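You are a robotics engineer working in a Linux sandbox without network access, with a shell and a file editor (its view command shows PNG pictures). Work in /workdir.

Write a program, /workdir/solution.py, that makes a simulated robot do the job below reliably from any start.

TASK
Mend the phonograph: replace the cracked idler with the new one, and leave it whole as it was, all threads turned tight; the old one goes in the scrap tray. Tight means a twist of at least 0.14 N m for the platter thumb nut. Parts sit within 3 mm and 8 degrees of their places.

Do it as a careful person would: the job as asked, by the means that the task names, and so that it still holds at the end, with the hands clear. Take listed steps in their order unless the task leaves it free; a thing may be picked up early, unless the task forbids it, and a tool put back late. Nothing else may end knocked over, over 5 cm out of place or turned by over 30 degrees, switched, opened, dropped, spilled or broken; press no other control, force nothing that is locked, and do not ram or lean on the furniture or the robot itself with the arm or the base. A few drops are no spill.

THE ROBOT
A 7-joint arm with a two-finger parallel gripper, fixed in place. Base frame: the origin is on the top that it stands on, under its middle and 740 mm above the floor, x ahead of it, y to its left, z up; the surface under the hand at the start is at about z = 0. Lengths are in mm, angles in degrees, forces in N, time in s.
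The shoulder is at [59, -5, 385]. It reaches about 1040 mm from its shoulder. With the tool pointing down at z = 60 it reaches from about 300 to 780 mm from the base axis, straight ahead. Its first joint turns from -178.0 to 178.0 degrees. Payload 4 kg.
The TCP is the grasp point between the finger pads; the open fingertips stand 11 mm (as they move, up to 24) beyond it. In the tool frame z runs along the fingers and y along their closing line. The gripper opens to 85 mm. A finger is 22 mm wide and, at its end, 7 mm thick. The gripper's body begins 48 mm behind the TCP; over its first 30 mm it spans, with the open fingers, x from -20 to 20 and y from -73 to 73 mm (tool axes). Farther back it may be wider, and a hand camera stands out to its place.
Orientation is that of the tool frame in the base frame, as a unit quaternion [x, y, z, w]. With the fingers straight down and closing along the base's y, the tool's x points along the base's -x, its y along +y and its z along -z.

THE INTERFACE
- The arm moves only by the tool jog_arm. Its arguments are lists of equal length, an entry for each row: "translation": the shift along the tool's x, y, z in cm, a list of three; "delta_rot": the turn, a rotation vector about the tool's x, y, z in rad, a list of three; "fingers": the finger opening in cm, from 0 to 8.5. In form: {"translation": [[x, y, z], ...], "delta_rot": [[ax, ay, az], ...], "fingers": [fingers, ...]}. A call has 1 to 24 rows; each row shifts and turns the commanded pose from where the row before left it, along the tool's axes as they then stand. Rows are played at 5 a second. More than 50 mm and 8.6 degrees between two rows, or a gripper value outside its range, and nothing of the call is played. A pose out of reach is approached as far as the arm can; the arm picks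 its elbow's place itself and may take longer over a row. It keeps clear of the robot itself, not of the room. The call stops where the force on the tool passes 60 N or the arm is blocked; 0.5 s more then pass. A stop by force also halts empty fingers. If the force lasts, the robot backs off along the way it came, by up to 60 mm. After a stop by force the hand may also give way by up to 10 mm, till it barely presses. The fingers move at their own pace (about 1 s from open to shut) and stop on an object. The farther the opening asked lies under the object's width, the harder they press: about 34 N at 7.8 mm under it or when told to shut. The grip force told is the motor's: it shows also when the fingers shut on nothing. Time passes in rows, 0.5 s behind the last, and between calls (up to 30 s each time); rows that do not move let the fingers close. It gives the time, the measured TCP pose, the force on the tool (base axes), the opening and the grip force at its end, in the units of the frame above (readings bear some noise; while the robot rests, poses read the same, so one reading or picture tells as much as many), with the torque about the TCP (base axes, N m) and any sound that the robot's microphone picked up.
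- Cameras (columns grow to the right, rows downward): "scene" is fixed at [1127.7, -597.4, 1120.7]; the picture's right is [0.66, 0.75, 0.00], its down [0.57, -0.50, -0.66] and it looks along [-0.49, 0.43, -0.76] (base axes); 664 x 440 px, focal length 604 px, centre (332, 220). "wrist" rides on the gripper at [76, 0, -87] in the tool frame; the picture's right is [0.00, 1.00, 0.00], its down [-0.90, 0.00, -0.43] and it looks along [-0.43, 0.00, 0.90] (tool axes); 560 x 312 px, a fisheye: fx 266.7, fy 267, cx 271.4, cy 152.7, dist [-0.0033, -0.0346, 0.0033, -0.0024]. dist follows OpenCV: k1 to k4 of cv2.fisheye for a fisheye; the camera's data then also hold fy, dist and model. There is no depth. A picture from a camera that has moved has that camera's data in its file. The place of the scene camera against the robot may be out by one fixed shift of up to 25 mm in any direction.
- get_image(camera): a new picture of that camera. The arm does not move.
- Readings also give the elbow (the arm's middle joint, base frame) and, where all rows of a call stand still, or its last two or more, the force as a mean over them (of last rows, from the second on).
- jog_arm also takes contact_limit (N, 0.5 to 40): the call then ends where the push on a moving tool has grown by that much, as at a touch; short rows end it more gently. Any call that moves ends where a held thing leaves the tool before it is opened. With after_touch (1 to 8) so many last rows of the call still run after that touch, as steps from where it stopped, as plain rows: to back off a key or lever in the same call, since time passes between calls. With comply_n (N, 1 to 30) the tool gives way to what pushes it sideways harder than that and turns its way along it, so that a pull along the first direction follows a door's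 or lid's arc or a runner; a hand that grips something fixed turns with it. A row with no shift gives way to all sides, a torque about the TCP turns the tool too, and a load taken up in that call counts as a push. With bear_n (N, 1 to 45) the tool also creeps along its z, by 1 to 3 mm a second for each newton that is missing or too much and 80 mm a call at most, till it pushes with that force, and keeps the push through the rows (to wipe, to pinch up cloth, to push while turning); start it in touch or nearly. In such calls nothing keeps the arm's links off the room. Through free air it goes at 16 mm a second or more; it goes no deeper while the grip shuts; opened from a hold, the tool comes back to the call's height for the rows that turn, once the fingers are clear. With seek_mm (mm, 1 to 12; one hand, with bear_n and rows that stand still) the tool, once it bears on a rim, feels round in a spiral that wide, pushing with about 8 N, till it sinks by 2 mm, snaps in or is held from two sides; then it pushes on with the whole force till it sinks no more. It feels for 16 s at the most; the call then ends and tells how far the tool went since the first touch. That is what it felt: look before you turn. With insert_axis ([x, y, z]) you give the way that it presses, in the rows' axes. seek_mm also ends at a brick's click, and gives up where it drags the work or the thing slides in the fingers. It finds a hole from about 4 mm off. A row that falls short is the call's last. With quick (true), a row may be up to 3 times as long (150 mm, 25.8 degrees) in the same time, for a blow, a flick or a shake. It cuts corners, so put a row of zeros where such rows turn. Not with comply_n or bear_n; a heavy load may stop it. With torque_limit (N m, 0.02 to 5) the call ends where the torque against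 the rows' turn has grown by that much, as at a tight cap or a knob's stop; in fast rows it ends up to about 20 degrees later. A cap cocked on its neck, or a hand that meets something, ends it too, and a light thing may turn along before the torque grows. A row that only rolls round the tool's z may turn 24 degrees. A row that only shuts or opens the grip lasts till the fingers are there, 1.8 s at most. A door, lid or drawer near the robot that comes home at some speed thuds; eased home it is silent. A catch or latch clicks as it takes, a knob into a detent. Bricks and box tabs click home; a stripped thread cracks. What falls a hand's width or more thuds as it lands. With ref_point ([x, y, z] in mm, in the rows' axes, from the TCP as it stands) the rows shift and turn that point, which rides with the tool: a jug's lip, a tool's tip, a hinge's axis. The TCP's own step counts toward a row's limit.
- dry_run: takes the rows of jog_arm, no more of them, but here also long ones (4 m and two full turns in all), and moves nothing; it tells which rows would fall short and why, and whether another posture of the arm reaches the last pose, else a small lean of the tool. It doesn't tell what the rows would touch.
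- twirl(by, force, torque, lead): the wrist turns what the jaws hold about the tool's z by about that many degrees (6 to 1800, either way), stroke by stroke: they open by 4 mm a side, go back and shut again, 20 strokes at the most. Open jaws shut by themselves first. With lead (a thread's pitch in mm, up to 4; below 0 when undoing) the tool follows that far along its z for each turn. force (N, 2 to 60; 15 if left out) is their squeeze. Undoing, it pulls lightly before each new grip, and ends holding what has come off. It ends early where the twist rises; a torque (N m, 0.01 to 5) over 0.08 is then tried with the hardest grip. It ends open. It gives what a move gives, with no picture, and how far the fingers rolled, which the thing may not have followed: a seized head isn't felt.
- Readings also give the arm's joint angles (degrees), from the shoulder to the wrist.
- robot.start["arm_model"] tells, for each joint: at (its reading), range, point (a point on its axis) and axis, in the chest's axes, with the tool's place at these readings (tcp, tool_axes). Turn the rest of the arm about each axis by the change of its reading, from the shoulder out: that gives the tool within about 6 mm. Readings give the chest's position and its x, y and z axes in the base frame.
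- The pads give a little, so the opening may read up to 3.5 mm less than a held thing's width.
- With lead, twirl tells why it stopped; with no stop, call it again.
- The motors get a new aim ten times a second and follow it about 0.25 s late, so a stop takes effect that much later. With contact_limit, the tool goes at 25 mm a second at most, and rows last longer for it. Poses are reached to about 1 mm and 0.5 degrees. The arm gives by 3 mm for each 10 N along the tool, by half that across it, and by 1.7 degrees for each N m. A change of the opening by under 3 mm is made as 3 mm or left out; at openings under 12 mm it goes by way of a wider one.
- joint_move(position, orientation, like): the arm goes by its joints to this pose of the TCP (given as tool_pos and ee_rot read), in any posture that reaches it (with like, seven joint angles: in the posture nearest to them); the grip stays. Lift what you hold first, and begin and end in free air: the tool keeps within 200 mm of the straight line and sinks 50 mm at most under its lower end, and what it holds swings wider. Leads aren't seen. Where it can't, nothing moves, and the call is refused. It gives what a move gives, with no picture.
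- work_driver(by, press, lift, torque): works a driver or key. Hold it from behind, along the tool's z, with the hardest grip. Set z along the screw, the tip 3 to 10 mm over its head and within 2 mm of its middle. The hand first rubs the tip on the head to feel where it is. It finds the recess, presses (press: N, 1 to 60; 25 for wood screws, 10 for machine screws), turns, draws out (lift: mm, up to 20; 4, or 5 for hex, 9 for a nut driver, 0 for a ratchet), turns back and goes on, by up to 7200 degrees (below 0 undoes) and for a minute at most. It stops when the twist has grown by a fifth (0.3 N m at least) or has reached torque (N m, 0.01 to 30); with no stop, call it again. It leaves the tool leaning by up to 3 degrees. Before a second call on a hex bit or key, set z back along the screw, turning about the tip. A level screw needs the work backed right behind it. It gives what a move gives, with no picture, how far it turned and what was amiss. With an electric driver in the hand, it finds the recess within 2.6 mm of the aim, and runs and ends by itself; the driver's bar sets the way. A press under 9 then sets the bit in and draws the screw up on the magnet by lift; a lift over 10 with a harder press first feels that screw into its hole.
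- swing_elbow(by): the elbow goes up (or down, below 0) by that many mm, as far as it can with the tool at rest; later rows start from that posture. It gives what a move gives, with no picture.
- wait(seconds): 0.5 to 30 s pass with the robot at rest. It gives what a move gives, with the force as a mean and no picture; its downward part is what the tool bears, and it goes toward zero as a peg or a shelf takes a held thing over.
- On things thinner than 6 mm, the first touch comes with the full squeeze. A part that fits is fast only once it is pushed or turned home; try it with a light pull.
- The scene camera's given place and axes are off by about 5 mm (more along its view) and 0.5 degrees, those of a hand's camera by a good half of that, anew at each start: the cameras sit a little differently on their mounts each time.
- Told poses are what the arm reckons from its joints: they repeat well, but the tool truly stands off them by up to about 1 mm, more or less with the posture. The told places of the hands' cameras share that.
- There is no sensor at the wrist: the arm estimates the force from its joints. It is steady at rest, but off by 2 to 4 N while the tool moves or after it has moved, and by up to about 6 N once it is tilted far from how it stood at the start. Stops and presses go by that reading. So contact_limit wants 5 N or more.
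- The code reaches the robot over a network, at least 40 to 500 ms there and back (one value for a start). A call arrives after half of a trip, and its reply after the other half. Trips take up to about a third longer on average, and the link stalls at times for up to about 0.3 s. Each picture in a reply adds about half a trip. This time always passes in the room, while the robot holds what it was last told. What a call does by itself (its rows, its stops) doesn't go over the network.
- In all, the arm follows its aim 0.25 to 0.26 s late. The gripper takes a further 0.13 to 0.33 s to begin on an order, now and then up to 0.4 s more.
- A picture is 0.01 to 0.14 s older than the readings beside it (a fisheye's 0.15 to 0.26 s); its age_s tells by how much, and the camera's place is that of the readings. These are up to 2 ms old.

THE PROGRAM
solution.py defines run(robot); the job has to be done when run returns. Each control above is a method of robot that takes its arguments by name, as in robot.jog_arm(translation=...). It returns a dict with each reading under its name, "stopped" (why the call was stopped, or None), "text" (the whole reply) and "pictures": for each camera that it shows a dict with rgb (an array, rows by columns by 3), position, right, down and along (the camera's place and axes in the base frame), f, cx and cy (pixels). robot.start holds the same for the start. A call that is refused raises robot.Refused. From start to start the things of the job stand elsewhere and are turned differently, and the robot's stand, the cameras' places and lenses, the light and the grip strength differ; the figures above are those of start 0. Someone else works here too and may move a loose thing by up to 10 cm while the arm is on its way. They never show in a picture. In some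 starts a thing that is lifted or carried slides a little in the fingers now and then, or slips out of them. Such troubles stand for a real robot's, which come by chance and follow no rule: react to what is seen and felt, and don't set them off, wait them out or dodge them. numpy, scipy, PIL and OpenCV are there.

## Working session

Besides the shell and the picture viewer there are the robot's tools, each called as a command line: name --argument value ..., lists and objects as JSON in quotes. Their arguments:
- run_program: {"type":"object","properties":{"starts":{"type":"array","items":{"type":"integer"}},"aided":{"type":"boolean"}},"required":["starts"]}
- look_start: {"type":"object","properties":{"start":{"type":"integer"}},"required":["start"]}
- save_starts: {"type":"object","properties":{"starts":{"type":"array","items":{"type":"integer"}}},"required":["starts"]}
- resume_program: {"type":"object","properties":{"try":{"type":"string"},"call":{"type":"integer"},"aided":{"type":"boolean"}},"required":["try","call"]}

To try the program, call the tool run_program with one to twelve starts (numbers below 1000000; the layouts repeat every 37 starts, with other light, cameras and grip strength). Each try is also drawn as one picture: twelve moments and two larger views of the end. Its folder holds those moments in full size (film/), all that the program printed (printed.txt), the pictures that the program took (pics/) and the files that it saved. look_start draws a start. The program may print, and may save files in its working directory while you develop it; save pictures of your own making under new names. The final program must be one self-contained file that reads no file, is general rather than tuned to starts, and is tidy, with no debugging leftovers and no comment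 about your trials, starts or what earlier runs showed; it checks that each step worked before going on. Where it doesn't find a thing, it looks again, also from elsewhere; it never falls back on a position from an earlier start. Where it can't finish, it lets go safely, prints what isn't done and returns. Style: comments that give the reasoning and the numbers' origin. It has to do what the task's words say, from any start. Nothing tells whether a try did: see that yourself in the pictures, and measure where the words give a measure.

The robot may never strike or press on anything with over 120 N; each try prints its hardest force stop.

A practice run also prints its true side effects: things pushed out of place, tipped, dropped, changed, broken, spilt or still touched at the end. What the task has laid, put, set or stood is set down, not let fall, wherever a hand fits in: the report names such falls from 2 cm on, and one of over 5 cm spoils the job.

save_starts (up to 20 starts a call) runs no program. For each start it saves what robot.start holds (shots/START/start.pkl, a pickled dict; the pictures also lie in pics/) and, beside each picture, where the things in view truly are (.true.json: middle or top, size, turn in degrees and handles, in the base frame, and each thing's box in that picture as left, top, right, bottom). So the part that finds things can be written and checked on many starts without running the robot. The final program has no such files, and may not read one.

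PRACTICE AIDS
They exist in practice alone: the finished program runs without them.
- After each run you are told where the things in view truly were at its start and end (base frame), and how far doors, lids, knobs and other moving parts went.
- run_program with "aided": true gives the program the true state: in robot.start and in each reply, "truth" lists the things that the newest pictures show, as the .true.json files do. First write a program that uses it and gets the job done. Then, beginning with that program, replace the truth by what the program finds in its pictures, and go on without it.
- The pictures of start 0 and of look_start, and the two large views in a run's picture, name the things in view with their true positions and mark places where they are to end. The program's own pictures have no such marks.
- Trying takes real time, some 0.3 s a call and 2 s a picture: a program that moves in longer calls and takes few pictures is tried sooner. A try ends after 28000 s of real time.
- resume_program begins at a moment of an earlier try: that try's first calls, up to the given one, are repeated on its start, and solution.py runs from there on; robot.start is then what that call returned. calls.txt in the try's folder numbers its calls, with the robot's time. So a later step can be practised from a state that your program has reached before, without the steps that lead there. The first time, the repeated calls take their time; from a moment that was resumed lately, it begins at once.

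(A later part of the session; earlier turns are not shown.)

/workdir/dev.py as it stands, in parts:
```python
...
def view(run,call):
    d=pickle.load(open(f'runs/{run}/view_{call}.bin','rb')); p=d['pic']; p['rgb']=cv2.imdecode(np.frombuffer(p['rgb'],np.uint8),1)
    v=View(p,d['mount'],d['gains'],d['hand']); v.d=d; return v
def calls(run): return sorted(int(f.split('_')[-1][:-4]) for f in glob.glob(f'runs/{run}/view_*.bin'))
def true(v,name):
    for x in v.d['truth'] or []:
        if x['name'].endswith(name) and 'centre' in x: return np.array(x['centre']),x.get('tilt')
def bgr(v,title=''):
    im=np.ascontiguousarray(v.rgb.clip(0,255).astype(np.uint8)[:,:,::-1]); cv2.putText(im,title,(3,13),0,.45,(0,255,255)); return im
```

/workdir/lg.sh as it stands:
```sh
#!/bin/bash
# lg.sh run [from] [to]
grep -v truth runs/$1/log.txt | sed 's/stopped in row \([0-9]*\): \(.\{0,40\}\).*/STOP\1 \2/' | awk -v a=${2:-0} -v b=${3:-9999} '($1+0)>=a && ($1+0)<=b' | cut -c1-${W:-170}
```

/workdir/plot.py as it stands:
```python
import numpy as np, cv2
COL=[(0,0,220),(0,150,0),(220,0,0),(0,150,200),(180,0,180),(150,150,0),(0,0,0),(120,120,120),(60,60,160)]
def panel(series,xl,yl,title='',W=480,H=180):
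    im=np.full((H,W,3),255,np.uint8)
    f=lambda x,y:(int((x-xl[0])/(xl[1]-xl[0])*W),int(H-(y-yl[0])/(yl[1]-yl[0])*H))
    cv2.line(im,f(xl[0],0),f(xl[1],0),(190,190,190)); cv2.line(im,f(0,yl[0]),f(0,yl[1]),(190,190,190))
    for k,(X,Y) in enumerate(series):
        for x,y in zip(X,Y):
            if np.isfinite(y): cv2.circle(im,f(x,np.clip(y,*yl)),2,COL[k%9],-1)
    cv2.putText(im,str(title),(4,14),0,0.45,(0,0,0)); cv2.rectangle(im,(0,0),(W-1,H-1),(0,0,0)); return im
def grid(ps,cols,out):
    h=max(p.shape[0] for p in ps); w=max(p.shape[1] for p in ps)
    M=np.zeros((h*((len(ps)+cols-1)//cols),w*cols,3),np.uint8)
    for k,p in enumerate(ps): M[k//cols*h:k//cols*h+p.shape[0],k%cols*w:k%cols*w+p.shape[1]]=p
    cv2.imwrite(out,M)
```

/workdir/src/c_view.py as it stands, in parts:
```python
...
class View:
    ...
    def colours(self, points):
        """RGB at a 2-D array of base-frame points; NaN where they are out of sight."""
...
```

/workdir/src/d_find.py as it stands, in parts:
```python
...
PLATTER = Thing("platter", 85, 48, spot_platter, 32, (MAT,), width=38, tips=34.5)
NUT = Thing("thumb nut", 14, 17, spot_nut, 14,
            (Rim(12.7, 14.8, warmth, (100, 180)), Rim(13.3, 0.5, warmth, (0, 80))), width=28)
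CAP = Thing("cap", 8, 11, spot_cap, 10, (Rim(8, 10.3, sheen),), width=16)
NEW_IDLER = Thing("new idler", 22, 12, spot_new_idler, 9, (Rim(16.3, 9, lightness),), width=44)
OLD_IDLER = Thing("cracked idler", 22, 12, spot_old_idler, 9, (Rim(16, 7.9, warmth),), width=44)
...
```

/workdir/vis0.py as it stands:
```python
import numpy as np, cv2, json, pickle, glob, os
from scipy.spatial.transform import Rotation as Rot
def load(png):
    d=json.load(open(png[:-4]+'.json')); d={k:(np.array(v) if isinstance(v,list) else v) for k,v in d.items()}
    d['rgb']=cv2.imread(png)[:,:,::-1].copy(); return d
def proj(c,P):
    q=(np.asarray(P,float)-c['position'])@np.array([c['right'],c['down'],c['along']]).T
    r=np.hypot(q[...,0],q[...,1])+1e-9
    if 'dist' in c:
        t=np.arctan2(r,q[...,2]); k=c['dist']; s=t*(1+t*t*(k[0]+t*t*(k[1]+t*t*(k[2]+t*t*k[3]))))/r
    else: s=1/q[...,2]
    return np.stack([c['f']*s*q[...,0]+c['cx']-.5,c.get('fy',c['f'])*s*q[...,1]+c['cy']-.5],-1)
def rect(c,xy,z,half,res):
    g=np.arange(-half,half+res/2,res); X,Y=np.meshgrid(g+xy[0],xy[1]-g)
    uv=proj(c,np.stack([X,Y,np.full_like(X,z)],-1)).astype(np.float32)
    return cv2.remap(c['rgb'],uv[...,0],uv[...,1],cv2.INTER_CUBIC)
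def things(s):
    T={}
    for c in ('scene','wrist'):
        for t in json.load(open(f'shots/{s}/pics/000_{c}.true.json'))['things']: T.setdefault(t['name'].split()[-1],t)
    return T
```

View /workdir/v/a.png

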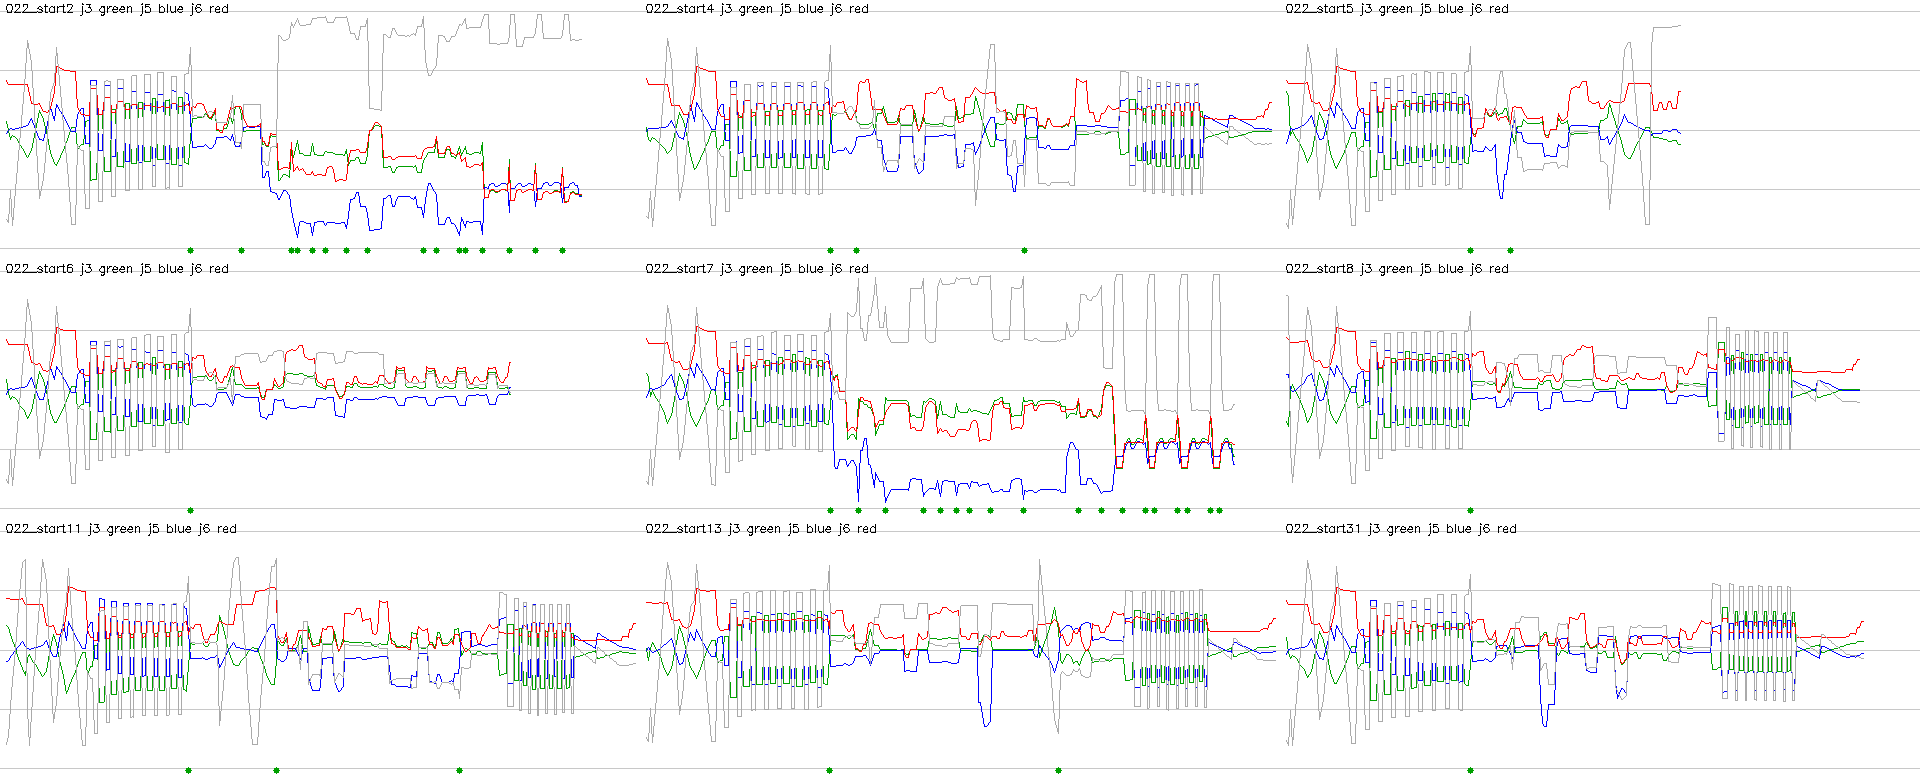

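```bash
cd /workdir && for s in 4 5 11 12; do n=$(grep -m1 "left the tool" runs/022_start$s/log.txt | awk '{print $1}'); echo "== $s call $n"; grep -E "^($((n-3))|$((n-2))|$((n-1))|$n) " runs/022_start$s/trace.txt | sed 's/ j=.*f=/ f=/' | cut -c1-150; grep truth runs/022_start$s/log.txt | awk -v n=$n '$1>n' | sed -n '1p;3p' | sed "s/['()]//g" | cut -c1-330; done; echo; ./lg.sh 022_start4 | grep -E "in hand|TROUBLE|lower|twist"; echo; ./lg.sh 022_start6 190| grep -E "in hand|TROUBLE|lower|grip"
```

```text
== 4 call 168
167 jog_arm t=351.1 p=[325.2, -21.2, 118.9] f=[-0.9, -0.3, -3.4] m=[-0.05, -0.04, -0.11] w=43.8 g=34.3 
168 jog_arm t=355.2 p=[574.5, -21.6, 165.0] f=[-1.3, 0.2, -1.7] m=[-0.07, -0.07, -0.17] w=32.5 g=0.0 stopped in row 16: the held thing left the tool; 
169    truth [[new, idler], [560.0, -20.0, 6.0], 0, [phonograph, platter], [709.0, 292.0, 24.0], 0, [idler, cap], [572.0, 74.0, 6.0], 0, [thumb, nut], [584.0, 16.0, 9.0], 0, [cracked, idler], [710.0, 96.0, 10.0], 0, [scrap, tray], [707.0, 96.0, 4.0], None, [scrap, tray], [707.0, 96.0, 11.0], 0]
176    truth [[new, idler], [560.0, -20.0, 6.0], 0, [phonograph, platter], [709.0, 292.0, 24.0], 0, [idler, cap], [572.0, 74.0, 6.0], 0, [thumb, nut], [584.0, 16.0, 9.0], 0, [cracked, idler], [710.0, 96.0, 10.0], 0, [scrap, tray], [707.0, 96.0, 4.0], None, [scrap, tray], [707.0, 96.0, 11.0], 0]
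== 5 call 165
162 jog_arm t=352.6 p=[592.2, 222.1, 24.5] f=[0.2, 0.2, -0.6] m=[-0.01, 0.11, 0.01] w=43.9 g=39.0 
164 jog_arm t=354.6 p=[592.0, 222.2, 49.1] f=[-0.4, 0.1, -2.6] m=[-0.06, -0.12, -0.21] w=43.9 g=38.3 
165 jog_arm t=359.2 p=[426.0, 27.6, 173.9] f=[0.0, 1.9, -1.2] m=[-0.36, 0.03, 0.09] w=32.3 g=0.0 stopped in row 20: the held thing left the tool; the 
166    truth [[new, idler], [448.0, 55.0, 64.0], 0, [phonograph, platter], [115.0, -271.0, 24.0], 0, [idler, cap], [294.0, -146.0, 6.0], 0, [thumb, nut], [286.0, 176.0, 9.0], 0, [cracked, idler], [692.0, 369.0, 10.0], 0, [scrap, tray], [692.0, 370.0, 4.0], None]
173    truth [[new, idler], [448.0, 55.0, 64.0], 0, [phonograph, platter], [115.0, -271.0, 24.0], 0, [idler, cap], [294.0, -146.0, 6.0], 0, [thumb, nut], [286.0, 176.0, 9.0], 0, [cracked, idler], [692.0, 369.0, 10.0], 0, [scrap, tray], [692.0, 370.0, 4.0], None]
== 11 call 120
117 jog_arm t=233.7 p=[345.5, -10.9, 119.7] f=[0.3, -0.1, 0.3] m=[-0.14, -0.04, 0.1] w=54.0 g=0.1 
118 jog_arm t=235.2 p=[345.3, -11.1, 119.6] f=[0.4, -0.3, 0.6] m=[-0.1, 0.02, 0.02] w=37.6 g=30.6 
120 jog_arm t=238.1 p=[345.0, -10.9, 175.5] f=[-0.2, 0.0, -0.3] m=[-0.18, 0.02, -0.2] w=3.2 g=1.6 stopped in row 12: the held thing left the tool; the
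121    truth [[new, idler], [869.0, -76.0, 6.0], 0, [phonograph, platter], [345.0, -12.0, 87.0], 0, [thumb, nut], [586.0, 60.0, 9.0], 0, [scrap, tray], [703.0, -67.0, 4.0], None, [scrap, tray], [703.0, -67.0, 11.0], 0]
128    truth [[new, idler], [869.0, -76.0, 6.0], 0, [phonograph, platter], [345.0, -12.0, 87.0], 0, [thumb, nut], [586.0, 60.0, 9.0], 0, [scrap, tray], [703.0, -67.0, 4.0], None, [scrap, tray], [703.0, -67.0, 11.0], 0]
== 12 call 98
95 jog_arm t=199.8 p=[468.7, 23.3, 154.9] f=[1.1, 1.9, 0.1] m=[-0.21, 0.17, 0.03] w=28.1 g=39.0 
96 jog_arm t=200.8 p=[468.0, 22.3, 159.6] f=[1.5, 1.6, 0.1] m=[-0.18, 0.25, -0.03] w=28.1 g=38.9 
97 swing_elbow t=203.2 p=[468.2, 22.6, 160.0] f=[1.1, -0.3, 0.3] m=[0.06, 0.17, 0.02] w=28.1 g=39.0 
98 jog_arm t=204.8 p=[396.6, 71.2, 175.9] f=[0.3, 0.3, -0.5] m=[-0.04, 0.1, 0.0] w=0.0 g=17.9 stopped in row 6: the held thing left the tool; the comm
 99    truth [[new, idler], [775.0, -35.0, 6.0], 0, [phonograph, platter], [469.0, 21.0, 87.0], 0, [thumb, nut], [424.0, 46.0, 104.0], 0, [scrap, tray], [756.0, 120.0, 4.0], None, [scrap, tray], [756.0, 120.0, 11.0], 0]
106    truth [[new, idler], [775.0, -35.0, 6.0], 0, [phonograph, platter], [469.0, 21.0, 87.0], 0, [thumb, nut], [424.0, 46.0, 104.0], 0, [scrap, tray], [756.0, 120.0, 4.0], None, [scrap, tray], [756.0, 120.0, 11.0], 0]

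 99 lower thumb nut [585.35, 15.8, -0.6] [0.3, -0.1, 0.0] 27.6 STOP12 the force on the tool changed by as much
114 lower platter [708.78, 291.57, -0.4] [0.3, 0.5, -0.8] 38.1 STOP12 the force on the tool changed by as much
135 lower cap [570.19, 73.25, 0.0] [-0.7, 0.3, 1.4] 16.1 STOP13 the force on the tool changed by as much
151 lower cracked idler [708.76, 96.12, 6.5] [-1.8, 1.1, 0.9] 43.8 STOP14 the force on the tool changed by as much
165 in hand [2.5, 0.16, 0.01] 0.94
165 TROUBLE the new idler slid in the fingers
168 TROUBLE a move fell short: STOP16 the held thing left the tool; the comman
191 in hand [-0.13, 0.11, -0.0] 0.93
193 lower new idler [325.07, -20.31, 63.1] [-1.1, -1.6, -1.9] 44.1 STOP11 the force on the tool changed by as much
209 lower cap [325.07, -20.45, 76.5] [-1.1, 0.3, -0.6] 16.1 STOP6 the force on the tool changed by as much
234 in hand [-0.18, -0.01, 0.0] 0.96
237 lower platter [356.15, 28.02, 63.1] [-1.4, 1.7, -3.2] 38.1 STOP2 the force on the tool changed by as much
250 in hand [0.02, 0.16, 0.0] 0.9
252 lower thumb nut [356.43, 27.94, 117.7] [-0.2, 2.2, 0.6] 27.6 STOP6 the force on the tool changed by as much
305 twists [-0.04, -0.1, -0.06, -0.07, -0.1, -0.13, -0.12, -0.05, -0.18, -0.12, -0.02, -0.1]
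319 twists [0.1, -0.04, 0.14, 0.27, 0.28, 0.21, 0.19, 0.16, 0.35, 0.41, 0.27, 0.25]
319 twist held 0.31

202 grip platter [64.2, 359.0, 57.1] 38.1 [0.4, -1.3, 2.4] 32.4
207 in hand [-3.03, 0.3, -0.0] 0.36
207 TROUBLE the platter slid in the fingers
212 lower platter [65.49, 360.11, 0.2] [0.0, 1.2, -1.4] 37.1 STOP12 the force on the tool changed by as much
218 grip platter [65.2, 364.8, 56.9] 37.1 [-1.1, 1.2, 2.4] 32.6
223 in hand [-2.2, -2.14, -0.01] 0.31
223 TROUBLE the platter slid in the fingers
228 lower platter [66.81, 362.11, -0.2] [0.1, -0.2, -3.4] 37.6 STOP13 the force on the tool changed by as much
234 grip platter [65.8, 366.9, 57.2] 37.6 [-0.1, 0.6, 1.1] 32.8
239 in hand [-3.21, -0.69, 0.01] 0.2
239 TROUBLE the platter slid in the fingers
244 lower platter [64.03, 360.69, -0.19] [0.4, 1.5, -1.7] 37.1 STOP13 the force on the tool changed by as much
250 grip platter [63.7, 365.7, 56.8] 37.1 [-0.4, -0.1, 0.6] 32.7
255 in hand [-2.96, -0.13, 0.0] 0.24
255 TROUBLE the platter slid in the fingers
260 lower platter [65.0, 361.04, 0.1] [1.0, 1.0, -2.1] 37.1 STOP12 the force on the tool changed by as much
```

```bash
cd /workdir && ./lg.sh 022_start13 195; for s in 8 11 31; do ./lg.sh 022_start$s | grep -E "twist held|HEARD|top" | cut -c1-70; done
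```

```text
195 strain [420.4, -63.3, 111.2] [-1.1, 1.9, 15.8] 0.0
196 strain [420.4, -63.4, 111.1] [-1.6, 2.1, 18.1] 0.0
197 strain [420.4, -63.4, 111.1] [-2.2, 2.2, 20.7] 0.0
198 HEARD jog_arm heard: snap
198 strain [420.3, -63.1, 110.0] [-2.5, 1.7, 22.9] 0.0
201 top [419.3, -63.3, 86.1] [1.1, 1.1, 3.1] STOP8 the force on the tool changed by as much
203 == fit the platter t= 410.4
206 best platter 0.31 [193.43, 205.66, 0.0]
217 best platter 0.95 [187.43, 163.66, 0.0]
221 measure platter [182.1, 163.45, 0.0] 0.86 last [187.43, 163.66, 0.0] tcp [195.4, 174.5, 111.9] [36.9, 38.0, -20.0, 136.2, 31.0, 23.0, -32.5]
223 grip platter [183.5, 164.2, 58.7] 37.8 [0.1, -0.2, 2.8] 41.3
227 lower platter [240.74, 235.04, 0.1] [1.4, 0.0, -3.4] 37.4 STOP13 the force on the tool changed by as much
231 measure platter [240.55, 235.65, 0.0] 0.98 last [240.74, 235.04, 0.0] tcp [240.8, 235.0, 112.3] [41.0, 36.0, -14.8, 134.2, 38.4, 13.7, -38.2]
233 grip platter [240.1, 234.9, 56.8] 37.4 [0.4, 1.9, 2.9] 40.2
238 in hand [0.02, 0.02, -0.0] 1.0
238 == fit platter t= 482.8
241 lower platter [456.22, -18.15, 63.2] [1.0, 2.7, 2.1] 37.4 None
246 measure deck [455.89, -18.1, 0.0] 0.97 last [456.01, -18.77, 0.0] tcp [455.6, -18.8, 191.9] [-15.4, 30.8, -17.3, 112.9, 14.3, 38.3, -13.7]
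246 == start the thumb nut t= 498.0
248 measure thumb nut [699.78, -105.54, 0.0] 0.89 last [700.06, -105.33, 0.0] tcp [700.0, -105.4, 81.5] [-14.9, 66.4, -13.2, 56.5, 13.8, 58.3, -7.2]
250 grip thumb nut [700.3, -105.3, 26.3] 27.7 [1.9, 0.6, 0.7] 40.6
254 in hand [-0.61, 0.49, -0.0] 0.9
254 == fit thumb nut t= 514.8
256 lower thumb nut [456.21, -18.14, 117.0] [1.3, -1.0, 6.8] 27.7 None
261 == tighten the thumb nut t= 527.7
265 stroke [456.1, -17.8, 141.4] [1.5, 3.8, 0.4] 0.1 28.1 40.5 538.8
270 stroke [456.3, -17.6, 140.1] [0.0, 2.0, 1.3] 0.19 27.7 41.0 551.8
275 stroke [457.0, -17.1, 139.8] [0.6, 2.3, 0.1] 0.23 28.1 40.9 564.6
280 stroke [456.4, -17.6, 138.5] [1.4, 1.3, 1.7] 0.16 27.7 40.5 577.7
285 stroke [456.4, -17.4, 138.1] [1.0, 1.5, 1.3] 0.16 28.1 41.0 590.5
290 stroke [456.4, -17.5, 138.2] [0.7, 2.1, 0.6] 0.14 27.7 40.6 603.3
295 stroke [456.0, -17.5, 138.0] [0.9, -0.6, 3.3] 0.58 27.7 41.2 616.0
309 twists [0.13, -0.01, 0.04, 0.02, 0.15, 0.02, -0.02, 0.02, 0.06, -0.08, -0.05, 0.06]
323 twists [0.17, 0.39, 0.53, 0.5, 0.47, 0.32, 0.31, 0.49, 0.66, 0.57, 0.52, 0.39]
323 twist held 0.42
328 top [455.9, -18.1, 128.5] [1.6, -0.2, 1.3] STOP8 the force on the tool changed by as much
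131 HEARD jog_arm heard: pop
187 top [343.4, 196.6, 87.0] [0.5, 0.6, 0.4] STOP8 the force on the to
193 HEARD jog_arm heard: snap
196 top [342.8, 196.8, 85.9] [0.5, 0.7, -1.4] STOP9 the force on the t
292 twist held 0.24
297 top [357.2, 252.7, 127.8] [-1.2, -0.3, -0.3] STOP8 the force on th
183 HEARD jog_arm heard: pop
255 top [315.7, -61.0, 87.2] [1.1, 0.1, 0.4] STOP8 the force on the to
258 HEARD jog_arm heard: snap
261 top [315.3, -61.7, 86.0] [-1.1, -0.3, 0.7] STOP8 the force on the 
358 twist held 0.29
363 top [345.0, -10.5, 128.1] [-0.2, 0.0, 0.4] STOP8 the force on the 
132 HEARD jog_arm heard: pop
188 top [338.8, 19.8, 87.3] [1.1, -0.2, 1.4] STOP7 the force on the to
194 HEARD jog_arm heard: snap
197 top [338.7, 20.3, 86.2] [1.1, 0.0, 0.1] STOP8 the force on the too
294 twist held 0.3
299 top [376.3, 65.6, 128.3] [0.3, -0.6, 1.1] STOP9 the force on the t
```

```bash
cd /workdir && python -c "
from dev import *
r='022_start6'
print([c for c in calls(r) if 195<c<225])
ims=[]
for c in (200,203,207,219,223,215):
    if c in calls(r):
        v=view(r,c); ims.append(bgr(v,str(c)+str(true(v,'platter'))))
mont(ims,3,'v/a.png')
"; grep -E "^(20[0-9]) " runs/022_start6/trace.txt | cut -c1-220
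```

```text
[197, 200, 203, 207, 208, 216, 219, 223, 224]
201 jog_arm t=421.3 p=[64.3, 359.1, 56.9] j=[91.1, 46.2, 2.7, 123.7, -11.2, 10.4, 10.9] e=[60.0, 304.0, 676.0] f=[-0.2, 0.6, 1.4] m=[-0.17, 0.03, -0.04] w=54.4 g=0.2 
202 jog_arm t=423.6 p=[64.2, 359.0, 57.1] j=[91.0, 46.2, 2.7, 123.7, -11.2, 10.3, 11.0] e=[60.0, 304.0, 676.0] f=[0.4, -1.3, 2.4] m=[0.14, 0.06, -0.2] w=38.1 g=32.4 
204 jog_arm t=425.6 p=[64.6, 359.7, 81.6] j=[91.8, 42.2, 3.8, 123.8, -10.7, 14.3, 10.5] e=[56.0, 283.1, 696.1] f=[-1.1, 1.1, -3.4] m=[-0.1, -0.13, -0.11] w=37.6 g=31.5 
205 jog_arm t=431.3 p=[360.6, 114.1, 206.7] j=[44.5, 22.2, 30.4, 126.6, -18.7, 35.5, 23.3] e=[180.0, 108.8, 773.0] f=[-1.1, 1.6, -3.4] m=[-0.31, -0.22, 0.04] w=37.1 g=30.7 
206 jog_arm t=433.1 p=[388.6, 91.8, 183.1] j=[37.2, 27.4, 29.1, 124.8, -24.2, 33.2, 25.2] e=[220.1, 114.0, 757.0] f=[-0.9, 1.1, -4.0] m=[-0.11, -0.2, -0.08] w=37.1 g=31.1 
209 jog_arm t=435.1 p=[388.9, 92.0, 187.7] j=[37.6, 26.7, 29.6, 124.5, -23.5, 34.0, 24.6] e=[215.9, 112.0, 758.8] f=[0.2, 0.3, -2.8] m=[0.05, -0.02, -0.21] w=37.1 g=31.1 
```

View /workdir/v/a.png

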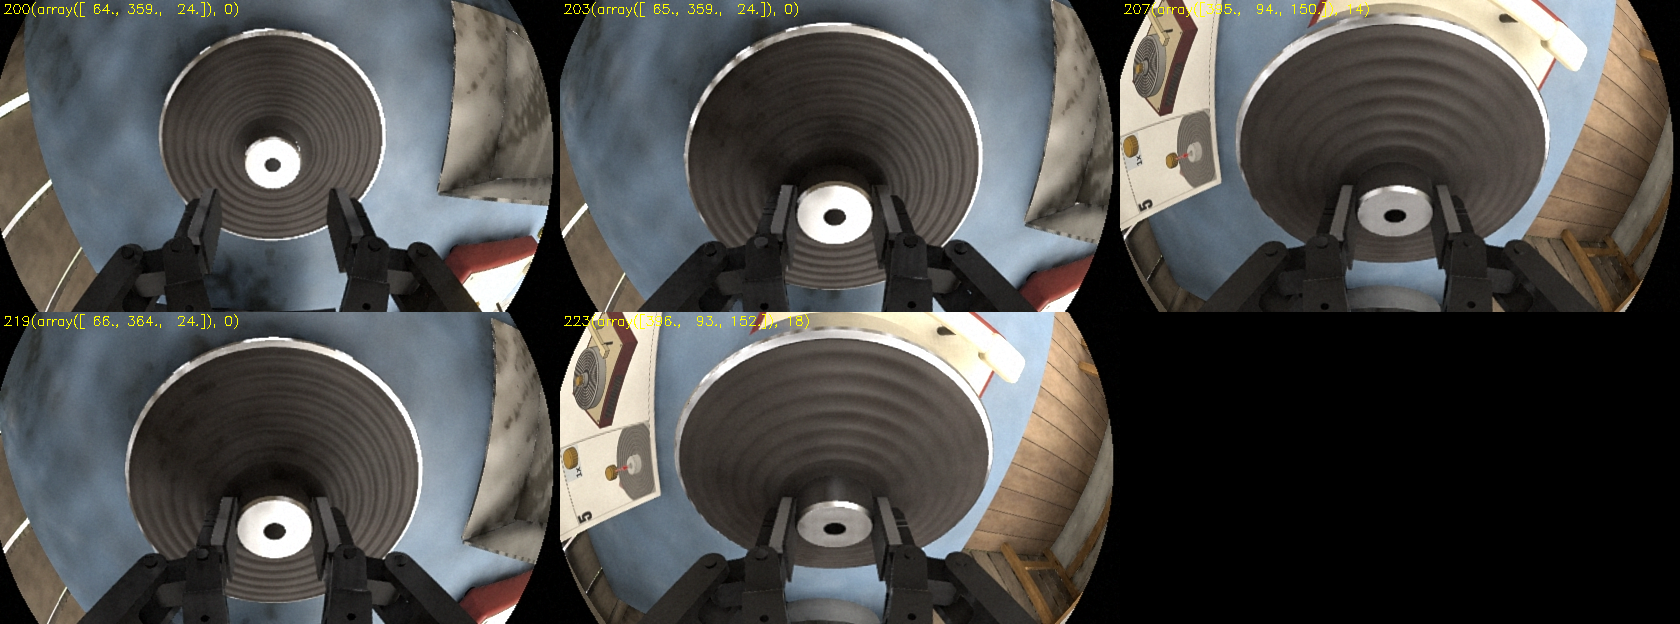

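```bash
cd /workdir && cat > t5.py <<'E'
from dev import *
for r in sys.argv[1:]:
    r=os.path.basename(r)
    for c in calls(r):
        v=view(r,c); h=v.d['hold']
        if not h or not v.d['truth']: continue
        T={t.name:t for t in (PLATTER,NUT,CAP,NEW_IDLER,OLD_IDLER)}[h[0]]
        t=true(v,h[0])
        if t is None: continue
        tcp,F,w=v.hand
        d=(t[0]-[0,0,T.height/2]-tcp)@F-h[2]
        if np.abs(d).max()>1.8 or t[1]>2: print(r,c,h[0],'pitch',h[1],'shift',np.round(d,1),'tilt',t[1],'w',w)
E
python t5.py runs/018_* runs/019_* runs/022_*
```

```text
019_start1 100 thumb nut pitch 0 shift [0.8 0.4 4.6] tilt 0 w 27.5
019_start1 274 thumb nut pitch 0 shift [-1.3 -0.4  2.5] tilt 0 w 27.5
019_start10 185 new idler pitch 4 shift [-2.   0.  -0.1] tilt 0 w 44.0
019_start10 189 new idler pitch 4 shift [-2.1 -0.2  0.1] tilt 0 w 44.0
019_start31 115 platter pitch 0 shift [-2.6  0.1  3.7] tilt 11 w 37.2
022_start11 121 platter pitch 0 shift [-0.6  1.  55.8] tilt 0 w 3.2
022_start11 181 cap pitch 0 shift [ 1.8  0.3 -0.6] tilt 0 w 16.0
022_start11 196 cracked idler pitch 0 shift [ 1.9  0.5 -0.2] tilt 1 w 43.5
022_start12 99 thumb nut pitch 0 shift [-37.    4.2  54.2] tilt 0 w 0.0
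022_start13 128 cap pitch 0 shift [ 2.2 -1.4 -0.1] tilt 0 w 16.0
022_start13 152 cracked idler pitch 12 shift [-1.3 -0.8  1. ] tilt 12 w 43.7
022_start14 112 platter pitch 0 shift [-31.   -0.5  13.2] tilt 45 w 0.0
022_start31 150 cracked idler pitch 0 shift [ 1.8  0.3 -0.1] tilt 1 w 43.5
022_start4 149 cracked idler pitch 0 shift [ 1.1 -0.6  2.6] tilt 1 w 43.8
022_start4 165 new idler pitch 0 shift [ 0.7 -0.2  2.9] tilt 0 w 43.8
022_start4 166 new idler pitch 0 shift [ 0.7 -0.2  2.9] tilt 0 w 43.8
022_start4 169 new idler pitch 0 shift [-10.7   9.  140.7] tilt 0 w 32.5
022_start5 151 cracked idler pitch 4 shift [ 0.4 -0.3 -0.2] tilt 4 w 43.5
022_start5 166 new idler pitch 0 shift [-11.9 -32.6  91.3] tilt 0 w 32.3
022_start6 149 cracked idler pitch 8 shift [0.4 1.3 0.3] tilt 8 w 43.2
022_start6 207 platter pitch 0 shift [6.6 0.2 0. ] tilt 14 w 37.1
022_start6 208 platter pitch 0 shift [ 6.6  0.2 -1. ] tilt 14 w 37.1
022_start6 223 platter pitch 0 shift [ 8.4  0.5 -0.8] tilt 18 w 38.1
022_start6 224 platter pitch 0 shift [ 8.4  0.5 -0.8] tilt 18 w 38.1
022_start6 239 platter pitch 0 shift [ 7.4  0.4 -0. ] tilt 18 w 37.6
022_start6 240 platter pitch 0 shift [ 7.5  0.4 -0.1] tilt 18 w 37.6
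022_start6 255 platter pitch 0 shift [ 5.7  1.1 -0.1] tilt 15 w 38.1
022_start6 256 platter pitch 0 shift [ 5.7  1.1 -0.1] tilt 15 w 38.1
022_start7 151 cracked idler pitch 0 shift [ 1.9 -0.7 -0.4] tilt 0 w 43.5
022_start7 154 cracked idler pitch 0 shift [ 2.   0.2 -0.3] tilt 0 w 43.5
022_start8 144 cracked idler pitch 0 shift [ 2.1 -0.2  0.4] tilt 1 w 43.6
022_start8 148 cracked idler pitch 16 shift [ 0.1 -0.6  0.2] tilt 16 w 43.6
022_start9 109 platter pitch 0 shift [-2.4  0.4 -0.2] tilt 0 w 38.0
022_start9 112 platter pitch 0 shift [-11.8  -4.6  21.5] tilt 52 w 0.0
```

```bash
cd /workdir && cat > dk2.py <<'E'
from dev import *
r='022_start4'; sp=np.array([356.2,28.0]); yaw=3
cs=[c for c in calls(r) if 116<c<128]; print(cs)
def ortho(v,z,title):
    t=np.arange(-130,190,.5); u=np.arange(130,-130,-.5); X,Y=np.meshgrid(t,u)
    P=np.dstack([sp[0]+X*np.cos(np.radians(yaw))-Y*np.sin(np.radians(yaw)),sp[1]+X*np.sin(np.radians(yaw))+Y*np.cos(np.radians(yaw)),0*X+z])
    im=np.nan_to_num(v.colours(P)).clip(0,255).astype(np.uint8)[:,:,::-1].copy()
    for x in range(-100,200,50): cv2.line(im,(int((x+130)*2),0),(int((x+130)*2),519),(255,120,0),1); cv2.putText(im,str(x),(int((x+130)*2)+2,515),0,.4,(0,255,255))
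    for y in range(-100,130,50): cv2.line(im,(0,int((130-y)*2)),(639,int((130-y)*2)),(255,120,0),1); cv2.putText(im,str(y),(2,int((130-y)*2)-2),0,.4,(0,255,255))
    cv2.putText(im,title,(30,13),0,.5,(0,0,255)); return im
vs=[view(r,c) for c in cs]; v0=[view(r,c) for c in calls(r)[:5]]
mont([ortho(vs[1],58,'58'),ortho(vs[2],58,'58'),ortho(v0[2],58,'58'),ortho(vs[1],120,'120'),ortho(vs[2],120,'120'),ortho(v0[2],120,'120')],3,'v/a.png')
E
python dk2.py
```

```text
[118, 121, 123, 126]
```

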